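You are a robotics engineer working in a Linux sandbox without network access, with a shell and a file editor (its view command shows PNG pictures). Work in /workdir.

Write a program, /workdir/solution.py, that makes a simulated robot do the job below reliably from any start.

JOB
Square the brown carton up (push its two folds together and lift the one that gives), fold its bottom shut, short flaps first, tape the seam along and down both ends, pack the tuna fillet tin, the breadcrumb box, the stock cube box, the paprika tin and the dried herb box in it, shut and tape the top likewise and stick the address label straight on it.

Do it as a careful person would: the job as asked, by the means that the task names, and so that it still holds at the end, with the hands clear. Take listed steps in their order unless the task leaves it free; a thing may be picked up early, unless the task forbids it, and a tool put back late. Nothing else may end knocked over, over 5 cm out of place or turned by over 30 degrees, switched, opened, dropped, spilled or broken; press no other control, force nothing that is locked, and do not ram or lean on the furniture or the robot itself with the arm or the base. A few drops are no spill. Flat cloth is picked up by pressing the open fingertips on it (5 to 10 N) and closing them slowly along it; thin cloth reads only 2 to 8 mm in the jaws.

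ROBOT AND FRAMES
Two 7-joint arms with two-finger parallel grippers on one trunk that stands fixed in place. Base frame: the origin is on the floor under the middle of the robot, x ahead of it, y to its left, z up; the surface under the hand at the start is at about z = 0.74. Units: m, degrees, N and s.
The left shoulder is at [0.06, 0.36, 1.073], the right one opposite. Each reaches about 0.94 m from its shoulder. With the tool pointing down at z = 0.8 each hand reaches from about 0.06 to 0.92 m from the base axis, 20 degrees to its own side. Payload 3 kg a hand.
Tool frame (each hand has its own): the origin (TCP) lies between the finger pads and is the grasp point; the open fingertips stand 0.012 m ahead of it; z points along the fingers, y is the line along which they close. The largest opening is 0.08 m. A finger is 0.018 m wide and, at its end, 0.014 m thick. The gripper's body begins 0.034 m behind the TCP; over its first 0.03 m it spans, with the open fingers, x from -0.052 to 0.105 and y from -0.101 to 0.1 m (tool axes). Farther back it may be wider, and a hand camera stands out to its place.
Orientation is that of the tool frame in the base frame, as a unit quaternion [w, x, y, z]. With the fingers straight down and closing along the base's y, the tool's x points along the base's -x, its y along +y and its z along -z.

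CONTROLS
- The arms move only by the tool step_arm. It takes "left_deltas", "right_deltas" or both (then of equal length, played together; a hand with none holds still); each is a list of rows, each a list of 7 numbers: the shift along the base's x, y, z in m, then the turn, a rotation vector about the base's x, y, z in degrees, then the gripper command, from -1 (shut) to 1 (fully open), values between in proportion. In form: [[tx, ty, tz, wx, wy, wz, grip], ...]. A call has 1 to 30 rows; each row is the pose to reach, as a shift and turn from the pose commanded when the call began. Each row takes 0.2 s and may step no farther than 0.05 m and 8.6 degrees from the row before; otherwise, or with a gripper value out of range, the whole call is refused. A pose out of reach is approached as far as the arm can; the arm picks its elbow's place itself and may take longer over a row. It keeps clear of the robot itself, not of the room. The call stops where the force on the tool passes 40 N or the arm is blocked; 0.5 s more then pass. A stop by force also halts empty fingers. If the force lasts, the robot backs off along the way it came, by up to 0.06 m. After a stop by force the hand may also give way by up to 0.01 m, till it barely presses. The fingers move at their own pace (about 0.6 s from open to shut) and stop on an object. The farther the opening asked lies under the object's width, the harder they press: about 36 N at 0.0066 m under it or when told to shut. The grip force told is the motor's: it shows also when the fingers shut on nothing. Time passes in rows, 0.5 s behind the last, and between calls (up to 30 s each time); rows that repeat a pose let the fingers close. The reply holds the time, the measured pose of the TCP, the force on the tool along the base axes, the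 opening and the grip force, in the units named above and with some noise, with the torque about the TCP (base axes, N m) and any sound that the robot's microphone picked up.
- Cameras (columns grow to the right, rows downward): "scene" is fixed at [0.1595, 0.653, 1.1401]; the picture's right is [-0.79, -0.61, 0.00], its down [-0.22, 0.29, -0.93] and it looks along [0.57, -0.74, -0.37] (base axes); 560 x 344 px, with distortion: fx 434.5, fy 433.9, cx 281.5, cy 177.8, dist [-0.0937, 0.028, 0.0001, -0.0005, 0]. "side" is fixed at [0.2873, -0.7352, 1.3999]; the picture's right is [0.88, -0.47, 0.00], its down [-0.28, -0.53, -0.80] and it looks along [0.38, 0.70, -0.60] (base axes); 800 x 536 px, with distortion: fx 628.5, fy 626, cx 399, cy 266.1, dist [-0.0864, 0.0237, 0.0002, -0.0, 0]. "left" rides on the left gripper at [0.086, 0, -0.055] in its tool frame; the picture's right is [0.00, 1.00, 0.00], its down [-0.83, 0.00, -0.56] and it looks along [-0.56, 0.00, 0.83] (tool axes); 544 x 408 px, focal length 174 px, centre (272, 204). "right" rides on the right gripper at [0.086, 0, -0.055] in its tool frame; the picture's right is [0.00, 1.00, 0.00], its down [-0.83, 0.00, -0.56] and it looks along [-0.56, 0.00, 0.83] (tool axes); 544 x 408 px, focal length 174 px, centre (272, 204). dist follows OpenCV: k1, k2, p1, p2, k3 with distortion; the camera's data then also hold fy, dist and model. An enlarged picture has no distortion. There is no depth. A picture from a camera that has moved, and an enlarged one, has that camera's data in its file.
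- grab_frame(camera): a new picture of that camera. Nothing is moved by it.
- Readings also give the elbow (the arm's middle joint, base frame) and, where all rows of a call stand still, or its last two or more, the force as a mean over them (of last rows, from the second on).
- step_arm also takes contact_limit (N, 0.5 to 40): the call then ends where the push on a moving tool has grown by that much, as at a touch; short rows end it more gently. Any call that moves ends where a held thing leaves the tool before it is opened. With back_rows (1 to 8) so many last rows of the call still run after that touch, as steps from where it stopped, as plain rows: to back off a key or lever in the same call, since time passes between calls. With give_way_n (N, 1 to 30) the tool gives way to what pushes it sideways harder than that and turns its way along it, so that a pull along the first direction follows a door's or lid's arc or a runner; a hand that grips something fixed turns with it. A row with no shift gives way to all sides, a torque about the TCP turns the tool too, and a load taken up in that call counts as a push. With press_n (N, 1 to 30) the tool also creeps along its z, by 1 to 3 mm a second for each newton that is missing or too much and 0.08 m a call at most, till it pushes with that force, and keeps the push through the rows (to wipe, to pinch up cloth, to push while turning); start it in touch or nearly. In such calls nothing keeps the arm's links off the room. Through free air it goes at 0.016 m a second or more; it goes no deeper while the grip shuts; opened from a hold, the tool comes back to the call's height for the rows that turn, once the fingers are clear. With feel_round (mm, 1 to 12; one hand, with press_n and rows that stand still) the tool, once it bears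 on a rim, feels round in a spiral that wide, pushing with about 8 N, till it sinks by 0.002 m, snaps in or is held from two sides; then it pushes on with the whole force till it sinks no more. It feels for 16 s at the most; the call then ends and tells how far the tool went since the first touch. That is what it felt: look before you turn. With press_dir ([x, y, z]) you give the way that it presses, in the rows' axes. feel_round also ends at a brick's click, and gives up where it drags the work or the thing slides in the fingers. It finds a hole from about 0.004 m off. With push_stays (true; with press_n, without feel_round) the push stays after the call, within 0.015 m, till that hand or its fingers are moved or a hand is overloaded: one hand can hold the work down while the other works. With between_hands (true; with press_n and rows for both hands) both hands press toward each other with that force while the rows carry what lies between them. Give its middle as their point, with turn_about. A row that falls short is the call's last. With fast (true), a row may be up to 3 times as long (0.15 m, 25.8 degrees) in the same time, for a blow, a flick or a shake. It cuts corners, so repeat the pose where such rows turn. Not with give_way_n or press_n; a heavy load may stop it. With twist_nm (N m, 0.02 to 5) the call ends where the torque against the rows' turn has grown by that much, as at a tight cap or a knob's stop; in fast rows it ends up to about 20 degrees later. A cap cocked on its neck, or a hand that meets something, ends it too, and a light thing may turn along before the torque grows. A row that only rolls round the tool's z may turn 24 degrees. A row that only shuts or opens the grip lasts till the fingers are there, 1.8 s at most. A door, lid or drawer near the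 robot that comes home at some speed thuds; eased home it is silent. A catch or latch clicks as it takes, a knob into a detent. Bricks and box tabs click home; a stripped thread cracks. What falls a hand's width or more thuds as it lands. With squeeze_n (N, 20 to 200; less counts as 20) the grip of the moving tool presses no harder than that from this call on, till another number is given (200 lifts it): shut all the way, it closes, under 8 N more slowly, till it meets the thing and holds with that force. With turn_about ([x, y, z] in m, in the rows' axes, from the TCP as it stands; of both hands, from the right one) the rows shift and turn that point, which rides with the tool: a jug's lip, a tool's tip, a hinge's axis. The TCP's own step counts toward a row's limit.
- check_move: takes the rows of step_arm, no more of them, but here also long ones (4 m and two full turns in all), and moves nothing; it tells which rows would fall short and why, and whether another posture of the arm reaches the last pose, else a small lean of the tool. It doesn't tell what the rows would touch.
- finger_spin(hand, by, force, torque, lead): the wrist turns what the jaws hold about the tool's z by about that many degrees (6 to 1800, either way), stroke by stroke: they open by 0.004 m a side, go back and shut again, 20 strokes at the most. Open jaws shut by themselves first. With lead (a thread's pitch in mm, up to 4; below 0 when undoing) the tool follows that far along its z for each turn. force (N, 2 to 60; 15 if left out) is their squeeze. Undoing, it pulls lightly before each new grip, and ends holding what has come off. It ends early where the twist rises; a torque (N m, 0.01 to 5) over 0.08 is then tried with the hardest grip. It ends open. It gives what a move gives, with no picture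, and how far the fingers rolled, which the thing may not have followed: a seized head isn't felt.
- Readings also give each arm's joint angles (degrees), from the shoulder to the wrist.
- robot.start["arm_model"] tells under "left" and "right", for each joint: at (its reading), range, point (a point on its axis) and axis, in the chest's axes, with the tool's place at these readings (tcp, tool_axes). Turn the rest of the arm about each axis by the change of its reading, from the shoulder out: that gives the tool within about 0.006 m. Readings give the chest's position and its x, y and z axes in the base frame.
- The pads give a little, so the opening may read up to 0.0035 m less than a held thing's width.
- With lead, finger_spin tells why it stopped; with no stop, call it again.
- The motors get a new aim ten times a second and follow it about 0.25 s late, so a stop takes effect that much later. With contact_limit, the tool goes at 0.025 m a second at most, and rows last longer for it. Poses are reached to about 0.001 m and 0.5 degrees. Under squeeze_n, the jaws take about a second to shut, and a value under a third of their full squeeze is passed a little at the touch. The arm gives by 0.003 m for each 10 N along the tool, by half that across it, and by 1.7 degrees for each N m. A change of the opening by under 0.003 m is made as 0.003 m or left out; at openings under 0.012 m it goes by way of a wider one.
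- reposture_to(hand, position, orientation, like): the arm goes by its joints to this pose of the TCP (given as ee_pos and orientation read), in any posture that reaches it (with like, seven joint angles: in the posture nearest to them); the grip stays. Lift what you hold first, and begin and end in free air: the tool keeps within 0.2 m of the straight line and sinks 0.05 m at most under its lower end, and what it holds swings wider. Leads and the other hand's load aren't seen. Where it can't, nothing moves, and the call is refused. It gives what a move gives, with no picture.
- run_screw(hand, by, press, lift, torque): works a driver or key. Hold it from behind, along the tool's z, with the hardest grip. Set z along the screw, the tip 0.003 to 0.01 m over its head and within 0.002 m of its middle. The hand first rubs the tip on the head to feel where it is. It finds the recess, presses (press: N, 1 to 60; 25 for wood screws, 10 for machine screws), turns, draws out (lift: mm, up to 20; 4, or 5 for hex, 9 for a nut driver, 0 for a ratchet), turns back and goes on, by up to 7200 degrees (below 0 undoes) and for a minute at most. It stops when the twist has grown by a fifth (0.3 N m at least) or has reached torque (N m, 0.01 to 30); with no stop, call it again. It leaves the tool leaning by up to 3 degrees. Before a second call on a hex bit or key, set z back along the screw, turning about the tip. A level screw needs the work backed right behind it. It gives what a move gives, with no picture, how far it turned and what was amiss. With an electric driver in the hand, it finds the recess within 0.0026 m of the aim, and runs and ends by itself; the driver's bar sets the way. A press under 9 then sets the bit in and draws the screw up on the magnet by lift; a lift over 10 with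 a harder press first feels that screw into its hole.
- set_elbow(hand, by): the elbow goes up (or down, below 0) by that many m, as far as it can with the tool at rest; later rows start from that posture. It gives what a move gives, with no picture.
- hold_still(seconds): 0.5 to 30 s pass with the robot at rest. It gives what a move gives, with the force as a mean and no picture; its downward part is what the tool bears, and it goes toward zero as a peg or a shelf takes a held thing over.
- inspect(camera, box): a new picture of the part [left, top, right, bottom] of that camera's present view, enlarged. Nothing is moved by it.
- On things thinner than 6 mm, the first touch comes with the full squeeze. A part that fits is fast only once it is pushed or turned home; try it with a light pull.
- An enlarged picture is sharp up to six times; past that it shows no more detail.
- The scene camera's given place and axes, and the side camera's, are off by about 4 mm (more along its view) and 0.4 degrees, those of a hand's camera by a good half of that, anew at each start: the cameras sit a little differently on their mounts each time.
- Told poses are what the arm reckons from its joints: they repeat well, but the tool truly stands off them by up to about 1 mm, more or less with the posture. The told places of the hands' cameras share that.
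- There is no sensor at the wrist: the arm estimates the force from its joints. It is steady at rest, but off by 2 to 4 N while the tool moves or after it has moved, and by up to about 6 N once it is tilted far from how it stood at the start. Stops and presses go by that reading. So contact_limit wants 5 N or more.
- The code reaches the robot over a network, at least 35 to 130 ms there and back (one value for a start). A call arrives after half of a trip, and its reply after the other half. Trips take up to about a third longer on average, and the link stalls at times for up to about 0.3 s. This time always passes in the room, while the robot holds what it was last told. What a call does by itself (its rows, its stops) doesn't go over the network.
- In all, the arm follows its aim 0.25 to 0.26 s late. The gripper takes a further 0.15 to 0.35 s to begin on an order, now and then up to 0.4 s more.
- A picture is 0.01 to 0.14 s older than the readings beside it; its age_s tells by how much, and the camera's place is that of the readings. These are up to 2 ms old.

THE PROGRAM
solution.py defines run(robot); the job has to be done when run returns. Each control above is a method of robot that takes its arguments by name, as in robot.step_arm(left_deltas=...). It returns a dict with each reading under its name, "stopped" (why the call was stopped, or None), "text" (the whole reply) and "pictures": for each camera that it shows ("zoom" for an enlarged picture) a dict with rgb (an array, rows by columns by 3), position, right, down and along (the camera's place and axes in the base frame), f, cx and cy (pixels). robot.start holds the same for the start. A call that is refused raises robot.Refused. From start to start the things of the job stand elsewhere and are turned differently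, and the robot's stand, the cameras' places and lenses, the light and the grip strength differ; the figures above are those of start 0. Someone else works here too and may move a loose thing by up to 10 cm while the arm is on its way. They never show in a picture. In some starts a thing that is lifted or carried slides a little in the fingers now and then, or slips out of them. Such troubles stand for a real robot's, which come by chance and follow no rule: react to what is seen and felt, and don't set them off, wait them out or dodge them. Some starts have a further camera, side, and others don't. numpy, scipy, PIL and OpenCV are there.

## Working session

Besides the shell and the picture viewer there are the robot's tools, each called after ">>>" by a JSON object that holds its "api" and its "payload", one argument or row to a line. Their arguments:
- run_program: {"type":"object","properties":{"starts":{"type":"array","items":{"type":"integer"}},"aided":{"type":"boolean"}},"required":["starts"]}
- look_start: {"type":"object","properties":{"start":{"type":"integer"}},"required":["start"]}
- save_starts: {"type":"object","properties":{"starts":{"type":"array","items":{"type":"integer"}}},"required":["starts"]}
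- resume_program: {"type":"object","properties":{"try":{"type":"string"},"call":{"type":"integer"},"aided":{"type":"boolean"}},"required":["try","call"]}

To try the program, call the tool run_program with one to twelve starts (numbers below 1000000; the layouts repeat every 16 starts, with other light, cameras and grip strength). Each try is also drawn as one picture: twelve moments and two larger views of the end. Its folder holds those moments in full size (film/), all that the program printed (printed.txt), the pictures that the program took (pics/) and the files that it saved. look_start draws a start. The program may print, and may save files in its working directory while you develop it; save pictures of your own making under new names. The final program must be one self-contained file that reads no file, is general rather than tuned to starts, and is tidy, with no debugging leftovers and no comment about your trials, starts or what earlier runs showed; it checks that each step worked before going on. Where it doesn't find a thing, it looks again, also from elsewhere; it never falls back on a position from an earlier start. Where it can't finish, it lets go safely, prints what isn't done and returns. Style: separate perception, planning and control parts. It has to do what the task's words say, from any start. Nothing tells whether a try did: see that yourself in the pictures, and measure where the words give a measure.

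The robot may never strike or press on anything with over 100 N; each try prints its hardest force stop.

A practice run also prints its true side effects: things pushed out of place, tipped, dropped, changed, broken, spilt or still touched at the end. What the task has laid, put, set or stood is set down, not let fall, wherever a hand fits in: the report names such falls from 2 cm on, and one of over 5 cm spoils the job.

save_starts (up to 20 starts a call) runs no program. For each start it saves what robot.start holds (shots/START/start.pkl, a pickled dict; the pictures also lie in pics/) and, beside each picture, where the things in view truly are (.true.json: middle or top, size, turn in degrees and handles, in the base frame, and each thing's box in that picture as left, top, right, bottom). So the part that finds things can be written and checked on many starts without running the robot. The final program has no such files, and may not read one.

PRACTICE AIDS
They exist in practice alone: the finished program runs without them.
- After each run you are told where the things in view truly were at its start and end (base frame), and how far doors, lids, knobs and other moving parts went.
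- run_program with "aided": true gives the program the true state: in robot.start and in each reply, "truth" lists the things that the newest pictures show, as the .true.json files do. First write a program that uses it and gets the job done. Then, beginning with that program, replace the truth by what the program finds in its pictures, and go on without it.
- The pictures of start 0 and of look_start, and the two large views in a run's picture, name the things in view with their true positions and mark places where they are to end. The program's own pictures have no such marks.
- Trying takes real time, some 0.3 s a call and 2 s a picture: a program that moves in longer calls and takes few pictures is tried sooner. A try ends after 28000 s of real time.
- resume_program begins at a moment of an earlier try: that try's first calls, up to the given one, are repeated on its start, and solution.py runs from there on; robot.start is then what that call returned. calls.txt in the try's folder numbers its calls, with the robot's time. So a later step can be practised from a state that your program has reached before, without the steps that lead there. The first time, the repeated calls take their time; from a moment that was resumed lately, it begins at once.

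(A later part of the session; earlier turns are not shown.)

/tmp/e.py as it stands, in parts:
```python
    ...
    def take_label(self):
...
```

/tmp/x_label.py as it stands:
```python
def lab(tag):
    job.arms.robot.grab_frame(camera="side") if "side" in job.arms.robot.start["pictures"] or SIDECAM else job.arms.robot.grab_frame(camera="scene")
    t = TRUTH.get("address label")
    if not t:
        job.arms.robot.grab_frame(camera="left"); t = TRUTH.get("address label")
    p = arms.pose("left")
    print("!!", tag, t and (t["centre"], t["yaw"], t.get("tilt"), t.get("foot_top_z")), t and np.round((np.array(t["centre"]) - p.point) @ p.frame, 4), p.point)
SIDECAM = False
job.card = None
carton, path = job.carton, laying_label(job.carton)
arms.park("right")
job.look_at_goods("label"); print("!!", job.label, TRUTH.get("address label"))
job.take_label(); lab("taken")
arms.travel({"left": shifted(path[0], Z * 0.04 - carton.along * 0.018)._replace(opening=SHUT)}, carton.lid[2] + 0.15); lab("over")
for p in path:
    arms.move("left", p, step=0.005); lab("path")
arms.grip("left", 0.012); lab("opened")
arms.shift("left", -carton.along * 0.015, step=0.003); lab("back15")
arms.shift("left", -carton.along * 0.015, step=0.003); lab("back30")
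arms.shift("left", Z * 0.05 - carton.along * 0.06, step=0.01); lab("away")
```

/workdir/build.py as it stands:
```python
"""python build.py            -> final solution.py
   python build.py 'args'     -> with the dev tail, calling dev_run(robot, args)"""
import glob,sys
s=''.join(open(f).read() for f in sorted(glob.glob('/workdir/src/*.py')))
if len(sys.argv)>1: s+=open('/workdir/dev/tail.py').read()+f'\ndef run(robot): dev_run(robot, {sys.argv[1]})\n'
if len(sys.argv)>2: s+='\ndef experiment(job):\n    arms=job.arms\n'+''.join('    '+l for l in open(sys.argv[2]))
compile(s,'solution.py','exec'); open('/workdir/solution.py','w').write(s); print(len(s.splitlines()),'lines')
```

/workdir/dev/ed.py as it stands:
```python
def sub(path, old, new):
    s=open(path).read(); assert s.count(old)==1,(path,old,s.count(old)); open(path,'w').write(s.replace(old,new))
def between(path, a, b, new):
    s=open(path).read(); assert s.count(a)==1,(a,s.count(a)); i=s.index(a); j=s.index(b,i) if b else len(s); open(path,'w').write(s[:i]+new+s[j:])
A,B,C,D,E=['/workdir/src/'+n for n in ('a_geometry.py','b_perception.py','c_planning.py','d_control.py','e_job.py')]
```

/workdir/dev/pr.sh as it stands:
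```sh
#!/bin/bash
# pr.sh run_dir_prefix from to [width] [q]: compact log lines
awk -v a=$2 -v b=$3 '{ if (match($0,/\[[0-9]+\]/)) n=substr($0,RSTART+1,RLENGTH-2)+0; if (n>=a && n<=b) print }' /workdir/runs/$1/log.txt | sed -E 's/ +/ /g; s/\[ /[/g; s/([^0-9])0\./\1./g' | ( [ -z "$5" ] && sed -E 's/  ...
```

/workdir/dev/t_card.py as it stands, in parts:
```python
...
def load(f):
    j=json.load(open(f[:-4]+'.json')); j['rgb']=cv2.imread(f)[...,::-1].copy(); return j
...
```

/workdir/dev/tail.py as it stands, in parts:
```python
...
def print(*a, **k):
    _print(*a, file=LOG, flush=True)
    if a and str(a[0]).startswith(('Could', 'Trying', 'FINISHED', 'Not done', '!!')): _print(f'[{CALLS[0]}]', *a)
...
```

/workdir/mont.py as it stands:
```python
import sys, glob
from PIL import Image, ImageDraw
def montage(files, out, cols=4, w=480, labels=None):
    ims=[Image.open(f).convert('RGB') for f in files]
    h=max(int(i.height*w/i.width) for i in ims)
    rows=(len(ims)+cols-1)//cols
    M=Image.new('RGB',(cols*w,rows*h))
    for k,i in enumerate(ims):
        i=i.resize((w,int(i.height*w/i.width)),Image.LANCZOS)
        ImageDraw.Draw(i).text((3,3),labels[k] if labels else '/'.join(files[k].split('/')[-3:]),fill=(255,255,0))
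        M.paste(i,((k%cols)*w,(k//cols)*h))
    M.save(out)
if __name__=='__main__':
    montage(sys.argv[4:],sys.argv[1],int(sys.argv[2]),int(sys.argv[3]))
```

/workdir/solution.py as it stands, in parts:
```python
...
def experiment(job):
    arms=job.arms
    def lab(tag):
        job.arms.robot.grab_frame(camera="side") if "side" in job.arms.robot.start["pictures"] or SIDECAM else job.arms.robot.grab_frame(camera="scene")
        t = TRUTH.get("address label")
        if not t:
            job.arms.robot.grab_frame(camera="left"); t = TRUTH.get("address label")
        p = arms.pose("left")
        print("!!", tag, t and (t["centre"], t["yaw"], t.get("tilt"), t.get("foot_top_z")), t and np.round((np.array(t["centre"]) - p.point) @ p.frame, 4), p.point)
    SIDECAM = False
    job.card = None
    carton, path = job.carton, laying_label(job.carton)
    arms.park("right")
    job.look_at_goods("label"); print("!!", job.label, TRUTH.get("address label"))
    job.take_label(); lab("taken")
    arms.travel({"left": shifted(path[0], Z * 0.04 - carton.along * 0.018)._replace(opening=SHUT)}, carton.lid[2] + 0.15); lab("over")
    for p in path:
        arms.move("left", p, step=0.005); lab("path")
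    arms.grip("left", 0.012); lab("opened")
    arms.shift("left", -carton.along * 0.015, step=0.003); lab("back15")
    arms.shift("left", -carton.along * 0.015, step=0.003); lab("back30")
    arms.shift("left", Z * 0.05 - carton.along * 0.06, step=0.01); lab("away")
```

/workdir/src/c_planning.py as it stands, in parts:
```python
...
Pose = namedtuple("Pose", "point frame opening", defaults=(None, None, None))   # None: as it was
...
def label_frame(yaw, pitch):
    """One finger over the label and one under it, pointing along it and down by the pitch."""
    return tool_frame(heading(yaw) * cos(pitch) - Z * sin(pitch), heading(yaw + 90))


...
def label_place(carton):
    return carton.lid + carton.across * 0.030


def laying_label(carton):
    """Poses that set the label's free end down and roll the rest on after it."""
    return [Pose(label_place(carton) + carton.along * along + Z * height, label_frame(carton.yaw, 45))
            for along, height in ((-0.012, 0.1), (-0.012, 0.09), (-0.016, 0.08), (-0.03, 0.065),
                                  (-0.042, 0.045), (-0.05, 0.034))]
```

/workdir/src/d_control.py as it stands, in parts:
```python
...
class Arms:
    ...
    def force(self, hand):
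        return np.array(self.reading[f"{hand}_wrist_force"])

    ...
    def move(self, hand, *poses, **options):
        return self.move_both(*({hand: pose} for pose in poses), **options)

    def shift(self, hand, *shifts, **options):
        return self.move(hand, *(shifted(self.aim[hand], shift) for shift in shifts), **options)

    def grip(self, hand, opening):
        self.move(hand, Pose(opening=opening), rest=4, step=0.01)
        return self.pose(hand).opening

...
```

>>> {"api": "resume_program", "payload": {
  "try": "088_start129",
  "call": 437,
  "aided": true
}}

```text
start 129: the program ran to its end; ended at 953 s after 31 calls; force stops 0; side effects: none; picture: runs/089_start129/film.png
truly, at the start (base frame, m): brown carton middle [0.673, -0.21, 0.744], turned -84.0 degrees; tuna fillet tin middle [0.571, 0.124, 0.753], turned -96.0 degrees; brown carton inside top [0.634, -0.214, 0.82], turned -84.0 degrees; breadcrumb box middle [0.705, 0.108, 0.756], turned -94.0 degrees; stock cube box middle [0.563, -0.001, 0.752], turned -91.0 degrees; paprika tin middle [0.633, 0.008, 0.755], turned -75.0 degrees; dried herb box middle [0.736, 0.013, 0.753], turned -85.0 degrees; address label middle [0.839, 0.1, 0.815], turned -114.0 degrees; slim hot pepper tuna can middle [0.605, 0.263, 0.768], turned -65.0 degrees; brown carton back bottom flap middle [0.605, -0.368, 0.753], turned to 0.0 degrees (shut 90.0, open 0.0); slim sweet corn tuna can middle [0.605, 0.345, 0.768], turned -125.0 degrees; slim sweet corn tuna can middle [0.688, 0.263, 0.768], turned -65.0 degrees; brown carton right bottom flap middle [0.612, -0.402, 0.746], turned to -0.0 degrees (shut 90.0, open 0.0); brown carton front bottom flap middle [0.59, -0.219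, 0.744], turned to 0.0 degrees (shut 90.0, open 0.0); brown carton left bottom flap middle [0.59, -0.183, 0.75], turned to 0.0 degrees (shut 90.0, open 0.0); slim sweet pepper tuna can middle [0.688, 0.345, 0.768], turned -45.0 degrees
truly, at the end (base frame, m): brown carton middle [0.635, -0.212, 0.789], turned 2.0 degrees; tuna fillet tin middle [0.687, -0.287, 0.763], turned -179.0 degrees; brown carton inside top [0.637, -0.288, 0.75], turned 2.0 degrees; breadcrumb box middle [0.585, -0.29, 0.766], turned 1.0 degrees; stock cube box middle [0.635, -0.34, 0.757], turned -178.0 degrees; paprika tin middle [0.639, -0.3, 0.793], turned -89.0 degrees; dried herb box middle [0.633, -0.237, 0.759], turned -178.0 degrees; address label middle [0.637, -0.259, 0.838], turned -89.0 degrees; brown carton left top flap middle [0.561, -0.292, 0.831], turned to 90.0 degrees (shut 90.0, open 0.0); brown carton left wall middle [0.523, -0.292, 0.789], turned to 92.3 degrees (shut 90.0, open 0.0); brown carton front top flap middle [0.636, -0.25, 0.835], turned to 90.3 degrees (shut 90.0, open 0.0); brown carton back top flap middle [0.632, -0.327, 0.835], turned to 90.0 degrees (shut 90.0, open 0.0); brown carton left bottom flap middle [0.561, -0.292, 0.747], turned to 89.7 degrees (shut 90.0, open 0.0); brown carton back wall middle [0.634, -0.365, 0.789], turned to 87.7 degrees (shut 90.0, open 0.0); brown carton front bottom flap middle [0.636, -0.25, 0.744], turned to 90.0 degrees (shut 90.0, open 0.0); brown carton right top flap middle [0.708, -0.285, 0.831], turned to 90.0 degrees (shut 90.0, open 0.0)
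truly, parts that move: brown carton back bottom flap turns from 90 (shut) to 0 (open) degrees: 0 at the start, -86.8 to 90.3 on the way, 90 at the end; brown carton right bottom flap turns from 90 (shut) to 0 (open) degrees: -0 at the start, -0 to 119.9 on the way, 89.7 at the end; brown carton front bottom flap turns from 90 (shut) to 0 (open) degrees: 0 at the start, -88.3 to 90.3 on the way, 90 at the end; brown carton left bottom flap turns from 90 (shut) to 0 (open) degrees: 0 at the start, 0 to 118.3 on the way, 89.7 at the end; brown carton back wall turns from 90 (shut) to 0 (open) degrees: 178 at the start, 45 to 178 on the way, 87.7 at the end; brown carton right wall turns from 90 (shut) to 0 (open) degrees: 2 at the start, 2 to 135 on the way, 92.3 at the end; brown carton left wall turns from 90 (shut) to 0 (open) degrees: 2 at the start, 2 to 92.4 on the way, 92.3 at the end; brown carton left top flap turns from 90 (shut) to 0 (open) degrees: 0 at the start, 0 to 119.1 on the way, 90 at the end
[3] !! Box(centre=array([0.839, 0.101, 0.815]), yaw=np.float64(-23.59387895483664), size=(0.114, 0.076, 0.001)) {'name': 'address label', 'centre': [0.839, 0.1, 0.815], 'size': [0.076, 0.114, 0.0], 'yaw': -114.0, 'tilt': 0, 'foot_top_z': [0.814, 0.816]}
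[9] !! taken ([0.739, 0.145, 0.89], -114.0, 45, [0.852, 0.928]) [-0.    -0.009  0.057] [0.699 0.162 0.929]
[11] !! over ([0.646, -0.259, 0.931], -89.0, 54, [0.886, 0.976]) [-0.001 -0.007  0.058] [ 0.61  -0.259  0.977]
[13] !! path ([0.663, -0.259, 0.891], -89.0, 55, [0.845, 0.936]) [-0.001 -0.007  0.058] [ 0.627 -0.259  0.937]
[15] !! path ([0.664, -0.259, 0.881], -89.0, 54, [0.837, 0.925]) [-0.001 -0.006  0.058] [ 0.627 -0.259  0.926]
[17] !! path ([0.666, -0.258, 0.876], -89.0, 45, [0.837, 0.916]) [-0.     0.002  0.06 ] [ 0.623 -0.259  0.917]
[19] !! path ([0.657, -0.259, 0.869], -89.0, 34, [0.837, 0.901]) [-0.001  0.011  0.057] [ 0.609 -0.259  0.901]
[21] !! path ([0.649, -0.259, 0.859], -89.0, 21, [0.837, 0.881]) [-0.     0.02   0.053] [ 0.598 -0.26   0.882]
[23] !! path ([0.643, -0.259, 0.853], -89.0, 5, [0.837, 0.869]) [-0.001  0.026  0.05 ] [ 0.589 -0.26   0.87 ]
[25] !! opened ([0.64, -0.259, 0.851], -89.0, 7, [0.837, 0.865]) [-0.     0.023  0.05 ] [ 0.589 -0.26   0.87 ]
[27] !! back15 ([0.637, -0.259, 0.838], -89.0, 2, [0.837, 0.839]) [-0.     0.022  0.068] [ 0.574 -0.26   0.87 ]
[29] !! back30 ([0.637, -0.259, 0.838], -89.0, 2, [0.837, 0.839]) [-0.     0.031  0.078] [ 0.559 -0.261  0.871]
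[31] !! away ([0.637, -0.259, 0.838], -89.0, 2, [0.837, 0.839]) [-0.001  0.04   0.156] [ 0.499 -0.261  0.92 ]
```

```bash
cd /workdir; python - <<'EOF'
s=open('/tmp/x_label.py').read()
s=s.replace('''for p in path:
    arms.move("left", p, step=0.005); lab("path")''','''arms.move("left", *path, step=0.005); lab("path")''').replace('job.take_label(); lab("taken")','job.take_label()').replace('0.15); lab("over")','0.15)').replace('''arms.shift("left", -carton.along * 0.015, step=0.003); lab("back15")
arms.shift("left", -carton.along * 0.015, step=0.003); lab("back30")''','''arms.shift("left", -carton.along * 0.03, step=0.003); lab("back30")''').replace('; print("!!", job.label, TRUTH.get("address label"))','')
open('/tmp/x_label2.py','w').write(s)
EOF
python build.py 'first=99,setup=resumed("/workdir/runs/088_start129/state14.pkl")' /tmp/x_label2.py
```

```text
2182 lines
```

>>> {"api": "resume_program", "payload": {
  "try": "088_start129",
  "call": 437,
  "aided": true
}}

```text
start 129: the program ran to its end; ended at 948 s after 17 calls; force stops 0; side effects: none; picture: runs/090_start129/film.png
truly, at the start (base frame, m): brown carton middle [0.673, -0.21, 0.744], turned -84.0 degrees; tuna fillet tin middle [0.571, 0.124, 0.753], turned -96.0 degrees; brown carton inside top [0.634, -0.214, 0.82], turned -84.0 degrees; breadcrumb box middle [0.705, 0.108, 0.756], turned -94.0 degrees; stock cube box middle [0.563, -0.001, 0.752], turned -91.0 degrees; paprika tin middle [0.633, 0.008, 0.755], turned -75.0 degrees; dried herb box middle [0.736, 0.013, 0.753], turned -85.0 degrees; address label middle [0.839, 0.1, 0.815], turned -114.0 degrees; slim hot pepper tuna can middle [0.605, 0.263, 0.768], turned -65.0 degrees; brown carton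 back bottom flap middle [0.605, -0.368, 0.753], turned to 0.0 degrees (shut 90.0, open 0.0); slim sweet corn tuna can middle [0.605, 0.345, 0.768], turned -125.0 degrees; slim sweet corn tuna can middle [0.688, 0.263, 0.768], turned -65.0 degrees; brown carton right bottom flap middle [0.612, -0.402, 0.746], turned to -0.0 degrees (shut 90.0, open 0.0); brown carton front bottom flap middle [0.59, -0.219, 0.744], turned to 0.0 degrees (shut 90.0, open 0.0); brown carton left bottom flap middle [0.59, -0.183, 0.75], turned to 0.0 degrees (shut 90.0, open 0.0); slim sweet pepper tuna can middle [0.688, 0.345, 0.768], turned -45.0 degrees
truly, at the end (base frame, m): brown carton middle [0.638, -0.212, 0.789], turned 2.0 degrees; address label middle [0.636, -0.26, 0.837], turned -88.0 degrees; brown carton left top flap middle [0.564, -0.292, 0.831], turned to 90.0 degrees (shut 90.0, open 0.0); brown carton left wall middle [0.525, -0.291, 0.789], turned to 92.3 degrees (shut 90.0, open 0.0); brown carton front top flap middle [0.639, -0.25, 0.835], turned to 90.3 degrees (shut 90.0, open 0.0); brown carton back top flap middle [0.635, -0.327, 0.835], turned to 90.0 degrees (shut 90.0, open 0.0); brown carton back wall middle [0.636, -0.365, 0.789], turned to 87.7 degrees (shut 90.0, open 0.0); brown carton front bottom flap middle [0.639, -0.25, 0.744], turned to 90.0 degrees (shut 90.0, open 0.0); brown carton right top flap middle [0.711, -0.285, 0.831], turned to 90.0 degrees (shut 90.0, open 0.0); brown carton back bottom flap middle [0.635, -0.327, 0.744], turned to 90.0 degrees (shut 90.0, open 0.0); brown carton right wall middle [0.749, -0.286, 0.789], turned to 92.3 degrees (shut 90.0, open 0.0); red tape gun middle [0.703, -0.637, 0.769], turned 14.0 degrees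; red plug middle [0.576, -0.775, 0.746], turned -90.0 degrees; video lamp middle [0.815, -0.835, 0.842], turned -90.0 degrees; red lead middle [0.678, -0.845, 0.743]
truly, parts that move: brown carton back bottom flap turns from 90 (shut) to 0 (open) degrees: 0 at the start, 0 to 90 on the way, 90 at the end; brown carton right bottom flap turns from 90 (shut) to 0 (open) degrees: -0 at the start, -0 to -0 on the way, -0 at the end; brown carton front bottom flap turns from 90 (shut) to 0 (open) degrees: 0 at the start, 0 to 90 on the way, 90 at the end; brown carton left bottom flap turns from 90 (shut) to 0 (open) degrees: 0 at the start, 0 to 0 on the way, 0 at the end; brown carton front top flap turns from 90 (shut) to 0 (open) degrees: 90.3 at the start, 90.3 to 90.3 on the way, 90.3 at the end; brown carton back top flap turns from 90 (shut) to 0 (open) degrees: 90.1 at the start, 90 to 90.1 on the way, 90 at the end; brown carton back wall turns from 90 (shut) to 0 (open) degrees: 87.7 at the start, 87.7 to 87.7 on the way, 87.7 at the end; brown carton right top flap turns from 90 (shut) to 0 (open) degrees: 90 at the start, 90 to 90 on the way, 90 at the end
[11] !! path ([0.642, -0.26, 0.853], -88.0, 9, [0.837, 0.87]) [-0.002  0.025  0.05 ] [ 0.589 -0.26   0.871]
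[13] !! opened ([0.64, -0.26, 0.851], -88.0, 11, [0.837, 0.866]) [-0.002  0.022  0.05 ] [ 0.589 -0.26   0.871]
[15] !! back30 ([0.636, -0.26, 0.837], -88.0, 0, [0.837, 0.837]) [-0.002  0.031  0.078] [ 0.559 -0.259  0.87 ]
[17] !! away ([0.636, -0.26, 0.837], -88.0, 0, [0.837, 0.837]) [-0.001  0.039  0.156] [ 0.499 -0.262  0.92 ]
```

```bash
cd /workdir; dev/pr.sh 088_start124 400 408 150 q; dev/pr.sh 086_start115 298 302 150 q; cat > /tmp/e.py <<'EOF'
exec(open('/workdir/dev/ed.py').read())
between(C,'def laying_label(carton):',None,'''def laying_label(carton):
    """Poses that set the label's free end down and roll a good part of it on after it."""
    return [Pose(label_place(carton) + carton.along * along + Z * height, label_frame(carton.yaw, 45))
            for along, height in ((-0.012, 0.1), (-0.012, 0.09), (-0.016, 0.08), (-0.03, 0.065),
                                  (-0.042, 0.045), (-0.048, 0.034), (-0.05, 0.023), (-0.05, 0.023), (-0.05, 0.03))]
''')
EOF
python /tmp/e.py; python - <<'EOF'
s=open('/tmp/x_label2.py').read()
s=s.replace('''arms.move("left", *path, step=0.005); lab("path")''','''arms.move("left", *path[:-1], step=0.005); lab("dip"); print("!!", arms.force("left")); arms.move("left", path[-1], step=0.005); lab("up")''')
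open('/tmp/x_label3.py','w').write(s)
EOF
python build.py 'first=99,setup=resumed("/workdir/runs/088_start129/state14.pkl")' /tmp/x_label3.py; grep -n "^40[0-4] " runs/088_start124/calls.txt; ls runs/088_start124/pics | grep png | sed -n '/^4[45]/p' | tr '\n' ' '
```

```text
 [400] look_closely R p[.566 -.021 .874] F[0 -2 -1] o73 g0 q8,29,27,114,-19,42,-42 
 [402] pick R p[.565 -.022 .816] F[1 -1 1] o73 g0 q10,35,24,113,-23,36,-39 
 [403] pick R p[.565 -.023 .764] F[-1 -1 0] o73 g0 q13,41,20,111,-26,32,-37 
 [404] pick R p[.565 -.023 .765] F[0 -1 3] o58 g33 q13,41,20,112,-26,32,-37 stopped in row 1 (right hand): the force on the tool passed its limit at 4
Trying again: stopped in row 1 (right hand): the force on the tool passed its limit at 40 N (the readings are from after the stop); the commanded pose
 [405] put R p[.565 -.022 .9 ] F[0 -2 -1] o58 g33 q7,26,28,114,-17,45,-44 
 [406] put R p[.565 -.021 .78 ] F[0 0 0] o58 g33 q12,39,21,112,-25,33,-38 
 [407] put R p[.565 -.022 .766] F[1 -2 2] o58 g33 q13,41,20,112,-26,32,-38 
 [408] put R p[.565 -.022 .765] F[0 -2 1] o70 g0 q13,41,20,112,-26,32,-38 
 [298] put R p[.56 .045 .9 ] F[0 0 0] o0 g33 q31,28,8,106,-5,46,35 
 [299] put R p[.56 .045 .777] F[0 0 0] o0 g32 q33,42,6,104,-7,35,37 
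 [300] put R p[.56 .045 .776] F[0 0 1] o0 g32 q33,42,6,104,-7,35,37 stopped in row 3 (right hand): the force on the tool changed by as much as was ask
 [301] put R p[.56 .045 .776] F[1 0 0] o69 g0 q33,42,6,104,-7,35,37 stopped in row 1 (right hand): the force on the tool passed its limit at 40 N (the
Could not pack the stock cube box: stopped in row 1 (right hand): the force on the tool passed its limit at 40 N (the readings are from after the stop
 [302] let_go R p[.561 .045 .876] F[0 -1 -1] o78 g0 q32,31,8,106,-6,44,36 
2182 lines
400:400 873.3 s step_arm
401:401 873.4 s inspect
402:402 874.5 s step_arm
403:403 877.7 s step_arm
404:404 878.7 s step_arm
449_zoom.png 452_zoom.png 
```

>>> {"api": "resume_program", "payload": {
  "try": "088_start129",
  "call": 437,
  "aided": true
}}

```text
start 129: the program ran to its end; ended at 951 s after 20 calls; force stops 0; side effects: none; picture: runs/091_start129/film.png
truly, at the start (base frame, m): brown carton middle [0.673, -0.21, 0.744], turned -84.0 degrees; tuna fillet tin middle [0.571, 0.124, 0.753], turned -96.0 degrees; brown carton inside top [0.634, -0.214, 0.82], turned -84.0 degrees; breadcrumb box middle [0.705, 0.108, 0.756], turned -94.0 degrees; stock cube box middle [0.563, -0.001, 0.752], turned -91.0 degrees; paprika tin middle [0.633, 0.008, 0.755], turned -75.0 degrees; dried herb box middle [0.736, 0.013, 0.753], turned -85.0 degrees; address label middle [0.839, 0.1, 0.815], turned -114.0 degrees; slim hot pepper tuna can middle [0.605, 0.263, 0.768], turned -65.0 degrees; brown carton back bottom flap middle [0.605, -0.368, 0.753], turned to 0.0 degrees (shut 90.0, open 0.0); slim sweet corn tuna can middle [0.605, 0.345, 0.768], turned -125.0 degrees; slim sweet corn tuna can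 middle [0.688, 0.263, 0.768], turned -65.0 degrees; brown carton right bottom flap middle [0.612, -0.402, 0.746], turned to -0.0 degrees (shut 90.0, open 0.0); brown carton front bottom flap middle [0.59, -0.219, 0.744], turned to 0.0 degrees (shut 90.0, open 0.0); brown carton left bottom flap middle [0.59, -0.183, 0.75], turned to 0.0 degrees (shut 90.0, open 0.0); slim sweet pepper tuna can middle [0.688, 0.345, 0.768], turned -45.0 degrees
truly, at the end (base frame, m): brown carton middle [0.632, -0.211, 0.789], turned 2.0 degrees; address label middle [0.634, -0.259, 0.837], turned -88.0 degrees; brown carton left top flap middle [0.558, -0.292, 0.831], turned to 90.0 degrees (shut 90.0, open 0.0); brown carton left wall middle [0.52, -0.291, 0.789], turned to 92.3 degrees (shut 90.0, open 0.0); brown carton front top flap middle [0.634, -0.249, 0.835], turned to 90.3 degrees (shut 90.0, open 0.0); brown carton back top flap middle [0.63, -0.326, 0.835], turned to 90.0 degrees (shut 90.0, open 0.0); brown carton back wall middle [0.631, -0.364, 0.789], turned to 87.7 degrees (shut 90.0, open 0.0); brown carton front bottom flap middle [0.634, -0.249, 0.744], turned to 90.0 degrees (shut 90.0, open 0.0); brown carton right top flap middle [0.705, -0.284, 0.831], turned to 90.0 degrees (shut 90.0, open 0.0); brown carton back bottom flap middle [0.63, -0.326, 0.744], turned to 90.0 degrees (shut 90.0, open 0.0); brown carton right wall middle [0.744, -0.284, 0.789], turned to 92.3 degrees (shut 90.0, open 0.0); red tape gun middle [0.703, -0.637, 0.769], turned 14.0 degrees; red plug middle [0.576, -0.775, 0.746], turned -90.0 degrees; video lamp middle [0.815, -0.835, 0.842], turned -90.0 degrees; red lead middle [0.678, -0.845, 0.743]
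truly, parts that move: brown carton back bottom flap turns from 90 (shut) to 0 (open) degrees: 0 at the start, 0 to 90 on the way, 90 at the end; brown carton right bottom flap turns from 90 (shut) to 0 (open) degrees: -0 at the start, -0 to -0 on the way, -0 at the end; brown carton front bottom flap turns from 90 (shut) to 0 (open) degrees: 0 at the start, 0 to 90 on the way, 90 at the end; brown carton left bottom flap turns from 90 (shut) to 0 (open) degrees: 0 at the start, 0 to 0 on the way, 0 at the end; brown carton front top flap turns from 90 (shut) to 0 (open) degrees: 90.3 at the start, 90.3 to 90.3 on the way, 90.3 at the end; brown carton back top flap turns from 90 (shut) to 0 (open) degrees: 90.1 at the start, 90 to 90.1 on the way, 90 at the end; brown carton back wall turns from 90 (shut) to 0 (open) degrees: 87.7 at the start, 87.7 to 87.7 on the way, 87.7 at the end; brown carton right top flap turns from 90 (shut) to 0 (open) degrees: 90 at the start, 90 to 90 on the way, 90 at the end
[12] !! dip ([0.643, -0.26, 0.85], -89.0, 2, [0.837, 0.863]) [-0.003  0.028  0.048] [ 0.589 -0.259  0.864]
[12] !! [2.9 2.4 8.5]
[14] !! up ([0.642, -0.26, 0.851], -89.0, 2, [0.837, 0.865]) [-0.003  0.027  0.049] [ 0.589 -0.259  0.866]
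[16] !! opened ([0.639, -0.26, 0.849], -89.0, 1, [0.837, 0.862]) [-0.002  0.024  0.048] [ 0.588 -0.259  0.867]
[18] !! back30 ([0.634, -0.259, 0.837], -88.0, 0, [0.837, 0.838]) [-0.001  0.033  0.074] [ 0.559 -0.259  0.866]
[20] !! away ([0.634, -0.259, 0.837], -88.0, 0, [0.837, 0.838]) [-0.002  0.04   0.152] [ 0.499 -0.261  0.917]
```

```bash
cd /workdir; cat > /tmp/e.py <<'EOF'
exec(open('/workdir/dev/ed.py').read())
between(C,'def laying_label(carton):',None,'''def laying_label(carton):
    """Poses that set the label's free end down and roll a good part of it on after it."""
    return [Pose(label_place(carton) + carton.along * along + Z * height, label_frame(carton.yaw, pitch))
            for along, height, pitch in ((-0.012, 0.1, 45), (-0.012, 0.09, 45), (-0.016, 0.08, 45), (-0.03, 0.065, 45),
                                         (-0.04, 0.045, 48), (-0.044, 0.034, 54), (-0.043, 0.03, 62))]
''')
sub(E,'''        arms.move("left", *path, step=0.005)
        arms.grip("left", 0.012)''','''        arms.move("left", *path, step=0.005, turn=3, rest=3)
        arms.grip("left", 0.012)''')
EOF
python /tmp/e.py; python - <<'EOF'
s=open('/tmp/x_label2.py').read()
s=s.replace('''arms.move("left", *path, step=0.005); lab("path")''','''arms.move("left", *path, step=0.005, turn=3, rest=3); print("!!", arms.force("left")); lab("path")''').replace('''lab("opened")''','''print("!!", arms.force("left")); lab("opened")''')
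open('/tmp/x_label3.py','w').write(s)
EOF
python build.py 'first=99,setup=resumed("/workdir/runs/088_start129/state14.pkl")' /tmp/x_label3.py; python mont.py v/a.png 2 600 runs/088_start124/pics/449_zoom.png runs/088_start124/pics/452_zoom.png;  ls runs/088_start124/pics | grep png | sed -n '/^4[345]/p' | tr '\n' ' '
```

```text
2182 lines
435_zoom.png 437_zoom.png 449_zoom.png 452_zoom.png 
```

>>> {"api": "resume_program", "payload": {
  "try": "088_start129",
  "call": 437,
  "aided": true
}}

```text
start 129: the program ran to its end; ended at 950 s after 18 calls; force stops 0; side effects: none; picture: runs/092_start129/film.png
truly, at the start (base frame, m): brown carton middle [0.673, -0.21, 0.744], turned -84.0 degrees; tuna fillet tin middle [0.571, 0.124, 0.753], turned -96.0 degrees; brown carton inside top [0.634, -0.214, 0.82], turned -84.0 degrees; breadcrumb box middle [0.705, 0.108, 0.756], turned -94.0 degrees; stock cube box middle [0.563, -0.001, 0.752], turned -91.0 degrees; paprika tin middle [0.633, 0.008, 0.755], turned -75.0 degrees; dried herb box middle [0.736, 0.013, 0.753], turned -85.0 degrees; address label middle [0.839, 0.1, 0.815], turned -114.0 degrees; slim hot pepper tuna can middle [0.605, 0.263, 0.768], turned -65.0 degrees; brown carton back bottom flap middle [0.605, -0.368, 0.753], turned to 0.0 degrees (shut 90.0, open 0.0); slim sweet corn tuna can middle [0.605, 0.345, 0.768], turned -125.0 degrees; slim sweet corn tuna can middle [0.688, 0.263, 0.768], turned -65.0 degrees; brown carton right bottom flap middle [0.612, -0.402, 0.746], turned to -0.0 degrees (shut 90.0, open 0.0); brown carton front bottom flap middle [0.59, -0.219, 0.744], turned to 0.0 degrees (shut 90.0, open 0.0); brown carton left bottom flap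 middle [0.59, -0.183, 0.75], turned to 0.0 degrees (shut 90.0, open 0.0); slim sweet pepper tuna can middle [0.688, 0.345, 0.768], turned -45.0 degrees
truly, at the end (base frame, m): brown carton middle [0.634, -0.212, 0.789], turned 1.0 degrees; address label middle [0.636, -0.26, 0.837], turned -89.0 degrees; brown carton left top flap middle [0.56, -0.293, 0.831], turned to 90.0 degrees (shut 90.0, open 0.0); brown carton left wall middle [0.522, -0.292, 0.789], turned to 92.3 degrees (shut 90.0, open 0.0); brown carton front top flap middle [0.635, -0.25, 0.835], turned to 90.3 degrees (shut 90.0, open 0.0); brown carton back top flap middle [0.631, -0.328, 0.835], turned to 90.0 degrees (shut 90.0, open 0.0); brown carton back wall middle [0.632, -0.366, 0.789], turned to 87.7 degrees (shut 90.0, open 0.0); brown carton front bottom flap middle [0.635, -0.25, 0.744], turned to 90.0 degrees (shut 90.0, open 0.0); brown carton right top flap middle [0.707, -0.286, 0.831], turned to 90.0 degrees (shut 90.0, open 0.0); brown carton back bottom flap middle [0.631, -0.328, 0.744], turned to 90.0 degrees (shut 90.0, open 0.0); brown carton right wall middle [0.745, -0.286, 0.789], turned to 92.3 degrees (shut 90.0, open 0.0); red tape gun middle [0.703, -0.637, 0.769], turned 14.0 degrees; red plug middle [0.576, -0.775, 0.746], turned -90.0 degrees; video lamp middle [0.815, -0.835, 0.842], turned -90.0 degrees; red lead middle [0.678, -0.845, 0.743]
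truly, parts that move: brown carton back bottom flap turns from 90 (shut) to 0 (open) degrees: 0 at the start, 0 to 90 on the way, 90 at the end; brown carton right bottom flap turns from 90 (shut) to 0 (open) degrees: -0 at the start, -0 to -0 on the way, -0 at the end; brown carton front bottom flap turns from 90 (shut) to 0 (open) degrees: 0 at the start, 0 to 90 on the way, 90 at the end; brown carton left bottom flap turns from 90 (shut) to 0 (open) degrees: 0 at the start, 0 to 0 on the way, 0 at the end; brown carton front top flap turns from 90 (shut) to 0 (open) degrees: 90.3 at the start, 90.3 to 90.3 on the way, 90.3 at the end; brown carton back top flap turns from 90 (shut) to 0 (open) degrees: 90.1 at the start, 90 to 90.1 on the way, 90 at the end; brown carton back wall turns from 90 (shut) to 0 (open) degrees: 87.7 at the start, 87.7 to 87.7 on the way, 87.7 at the end; brown carton right top flap turns from 90 (shut) to 0 (open) degrees: 90 at the start, 90 to 90 on the way, 90 at the end
[11] !! [2.5 0.3 6.4]
[12] !! path ([0.645, -0.26, 0.853], -89.0, 1, [0.836, 0.87]) [-0.002  0.034  0.038] [ 0.597 -0.26   0.87 ]
[13] !! [ 0.1 -0.9 -0.5]
[14] !! opened ([0.643, -0.26, 0.852], -89.0, 0, [0.837, 0.867]) [-0.001  0.031  0.038] [ 0.597 -0.26   0.871]
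[16] !! back30 ([0.636, -0.26, 0.837], -89.0, 0, [0.837, 0.837]) [-0.001  0.049  0.059] [ 0.566 -0.261  0.867]
[18] !! away ([0.636, -0.26, 0.837], -89.0, 0, [0.837, 0.837]) [-0.002  0.078  0.131] [ 0.506 -0.261  0.917]
```

View /workdir/v/a.png

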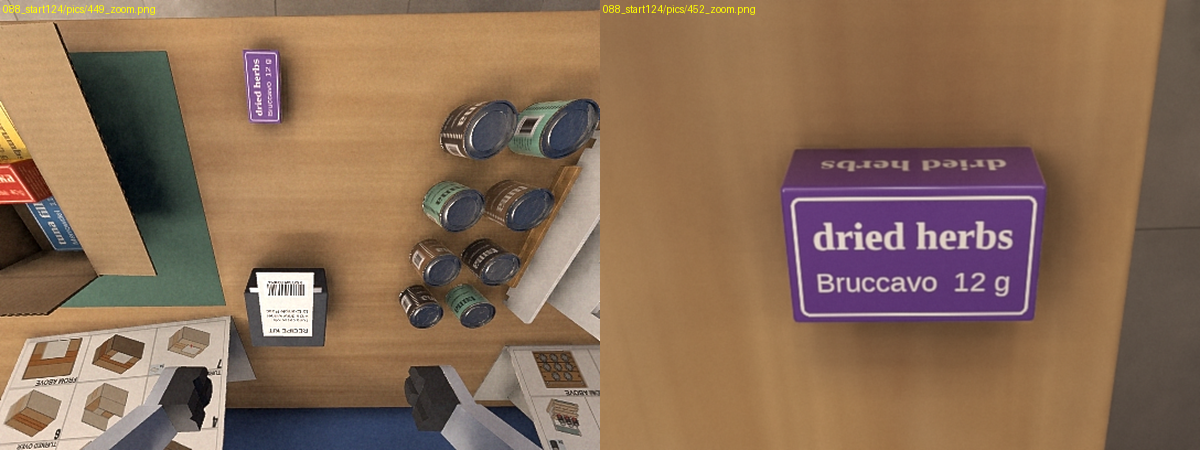

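```bash
cd /workdir; cat > /tmp/e.py <<'EOF'
exec(open('/workdir/dev/ed.py').read())
sub(C,'(-0.04, 0.045, 48), (-0.044, 0.034, 54), (-0.043, 0.03, 62))]','(-0.04, 0.045, 48), (-0.042, 0.031, 54))]')
EOF
python /tmp/e.py; python build.py 'first=99,setup=resumed("/workdir/runs/088_start129/state14.pkl")' /tmp/x_label3.py
```

```text
2182 lines
```

>>> {"api": "resume_program", "payload": {
  "try": "088_start129",
  "call": 437,
  "aided": true
}}

```text
start 129: the program ran to its end; ended at 950 s after 17 calls; force stops 0; side effects: none; picture: runs/093_start129/film.png
truly, at the start (base frame, m): brown carton middle [0.673, -0.21, 0.744], turned -84.0 degrees; tuna fillet tin middle [0.571, 0.124, 0.753], turned -96.0 degrees; brown carton inside top [0.634, -0.214, 0.82], turned -84.0 degrees; breadcrumb box middle [0.705, 0.108, 0.756], turned -94.0 degrees; stock cube box middle [0.563, -0.001, 0.752], turned -91.0 degrees; paprika tin middle [0.633, 0.008, 0.755], turned -75.0 degrees; dried herb box middle [0.736, 0.013, 0.753], turned -85.0 degrees; address label middle [0.839, 0.1, 0.815], turned -114.0 degrees; slim hot pepper tuna can middle [0.605, 0.263, 0.768], turned -65.0 degrees; brown carton back bottom flap middle [0.605, -0.368, 0.753], turned to 0.0 degrees (shut 90.0, open 0.0); slim sweet corn tuna can middle [0.605, 0.345, 0.768], turned -125.0 degrees; slim sweet corn tuna can middle [0.688, 0.263, 0.768], turned -65.0 degrees; brown carton right bottom flap middle [0.612, -0.402, 0.746], turned to -0.0 degrees (shut 90.0, open 0.0); brown carton front bottom flap middle [0.59, -0.219, 0.744], turned to 0.0 degrees (shut 90.0, open 0.0); brown carton left bottom flap middle [0.59, -0.183, 0.75], turned to 0.0 degrees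 (shut 90.0, open 0.0); slim sweet pepper tuna can middle [0.688, 0.345, 0.768], turned -45.0 degrees
truly, at the end (base frame, m): brown carton middle [0.64, -0.211, 0.789], turned 1.0 degrees; address label middle [0.639, -0.26, 0.837], turned -89.0 degrees; brown carton left top flap middle [0.565, -0.291, 0.831], turned to 90.0 degrees (shut 90.0, open 0.0); brown carton left wall middle [0.527, -0.291, 0.789], turned to 92.3 degrees (shut 90.0, open 0.0); brown carton front top flap middle [0.641, -0.25, 0.835], turned to 90.3 degrees (shut 90.0, open 0.0); brown carton back top flap middle [0.636, -0.327, 0.835], turned to 90.0 degrees (shut 90.0, open 0.0); brown carton back wall middle [0.637, -0.365, 0.789], turned to 87.7 degrees (shut 90.0, open 0.0); brown carton front bottom flap middle [0.641, -0.25, 0.744], turned to 90.0 degrees (shut 90.0, open 0.0); brown carton right top flap middle [0.712, -0.285, 0.831], turned to 90.0 degrees (shut 90.0, open 0.0); brown carton back bottom flap middle [0.636, -0.327, 0.744], turned to 90.0 degrees (shut 90.0, open 0.0); brown carton right wall middle [0.75, -0.286, 0.789], turned to 92.3 degrees (shut 90.0, open 0.0); red tape gun middle [0.703, -0.637, 0.769], turned 14.0 degrees; red plug middle [0.576, -0.775, 0.746], turned -90.0 degrees; video lamp middle [0.815, -0.835, 0.842], turned -90.0 degrees; red lead middle [0.678, -0.845, 0.743]
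truly, parts that move: brown carton back bottom flap turns from 90 (shut) to 0 (open) degrees: 0 at the start, 0 to 90 on the way, 90 at the end; brown carton right bottom flap turns from 90 (shut) to 0 (open) degrees: -0 at the start, -0 to -0 on the way, -0 at the end; brown carton front bottom flap turns from 90 (shut) to 0 (open) degrees: 0 at the start, 0 to 90 on the way, 90 at the end; brown carton left bottom flap turns from 90 (shut) to 0 (open) degrees: 0 at the start, 0 to 0 on the way, 0 at the end; brown carton front top flap turns from 90 (shut) to 0 (open) degrees: 90.3 at the start, 90.3 to 90.3 on the way, 90.3 at the end; brown carton back top flap turns from 90 (shut) to 0 (open) degrees: 90.1 at the start, 90 to 90.1 on the way, 90 at the end; brown carton back wall turns from 90 (shut) to 0 (open) degrees: 87.7 at the start, 87.7 to 87.7 on the way, 87.7 at the end; brown carton right top flap turns from 90 (shut) to 0 (open) degrees: 90 at the start, 90 to 90 on the way, 90 at the end
[10] !! [ 3.7 -1.4  3.9]
[11] !! path ([0.647, -0.26, 0.852], -89.0, 0, [0.837, 0.868]) [-0.001  0.031  0.043] [ 0.596 -0.26   0.868]
[12] !! [ 3.2 -1.3  0.2]
[13] !! opened ([0.644, -0.26, 0.85], -89.0, 1, [0.837, 0.863]) [-0.001  0.029  0.042] [ 0.596 -0.26   0.867]
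[15] !! back30 ([0.639, -0.26, 0.837], -89.0, 0, [0.837, 0.837]) [-0.002  0.042  0.067] [ 0.566 -0.26   0.867]
[17] !! away ([0.639, -0.26, 0.837], -89.0, 0, [0.837, 0.837]) [-0.002  0.06   0.142] [ 0.507 -0.261  0.917]
```

```bash
cd /workdir; cat > /tmp/e.py <<'EOF'
exec(open('/workdir/dev/ed.py').read())
sub(C,'(-0.042, 0.031, 54))]','(-0.044, 0.031, 54))]')
EOF
python /tmp/e.py; ls runs/00[0-3]*/pics/*zoom*.png 2>/dev/null | head; ls v | head -30; python - <<'EOF'
import json
t=json.load(open('/workdir/start0/pics/000_side.json')); print(list(t))
import glob
for f in glob.glob('/workdir/shots/0/pics/*.true.json')[:4]:
    T=json.load(open(f)); T=T if isinstance(T,list) else T.get('things',T)
    print(f,[ (x['name'],[k for k in x if k not in('name','centre','size','yaw','box','tilt','foot_top_z')]) for x in T if 'label' in x['name']])
EOF
```

```text
runs/002_start0/pics/001_zoom.png
runs/002_start0/pics/002_zoom.png
runs/002_start0/pics/003_zoom.png
runs/002_start0/pics/004_zoom.png
runs/002_start0/pics/005_zoom.png
runs/002_start0/pics/006_zoom.png
runs/002_start0/pics/007_zoom.png
runs/002_start0/pics/010_zoom.png
runs/003_start0/pics/003_zoom.png
runs/003_start0/pics/004_zoom.png
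a.png
layouts.png
r0.png
r1.png
r2.png
r3.png
r4.png
r5.png
r6.png
r7.png
r8.png
right_a.png
side_a.png
['position', 'right', 'down', 'along', 'f', 'cx', 'cy', 'fy', 'dist', 'model', 'age_s']
/workdir/shots/0/pics/000_side.true.json [('address label', [])]
/workdir/shots/0/pics/000_scene.true.json [('address label', [])]
/workdir/shots/0/pics/000_right.true.json [('address label', [])]
/workdir/shots/0/pics/000_left.true.json [('address label', [])]
```

```bash
cd /workdir; python mont.py v/a.png 4 330 runs/002_start0/pics/*zoom.png
```

```text
(no output)
```

View /workdir/v/a.png

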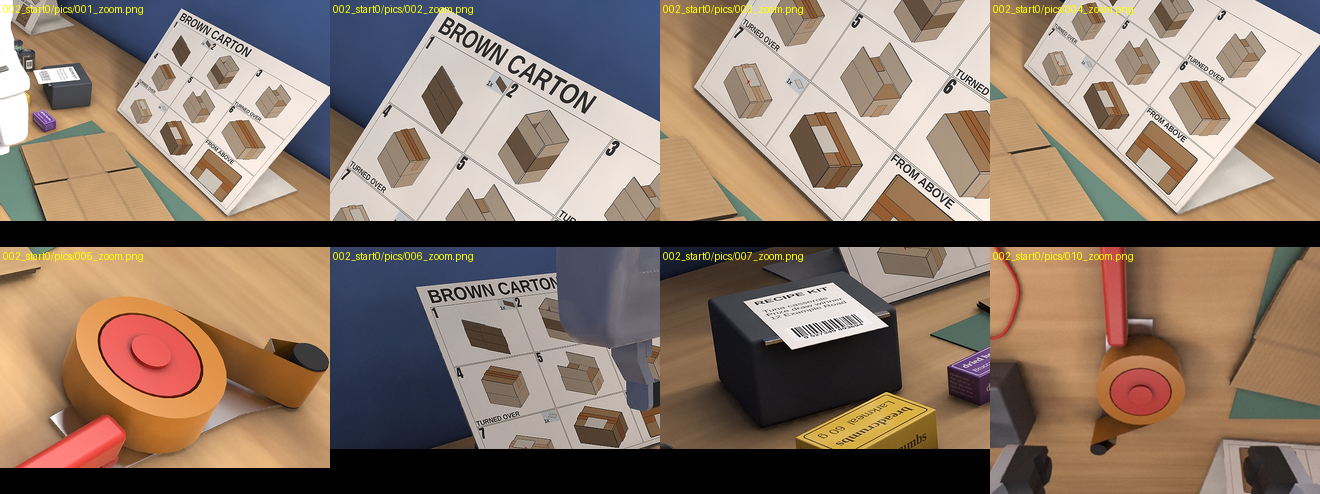

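```bash
cd /workdir; python build.py 'first=0,last=99'; cp -r src src_bak_094
```

```text
2161 lines
```

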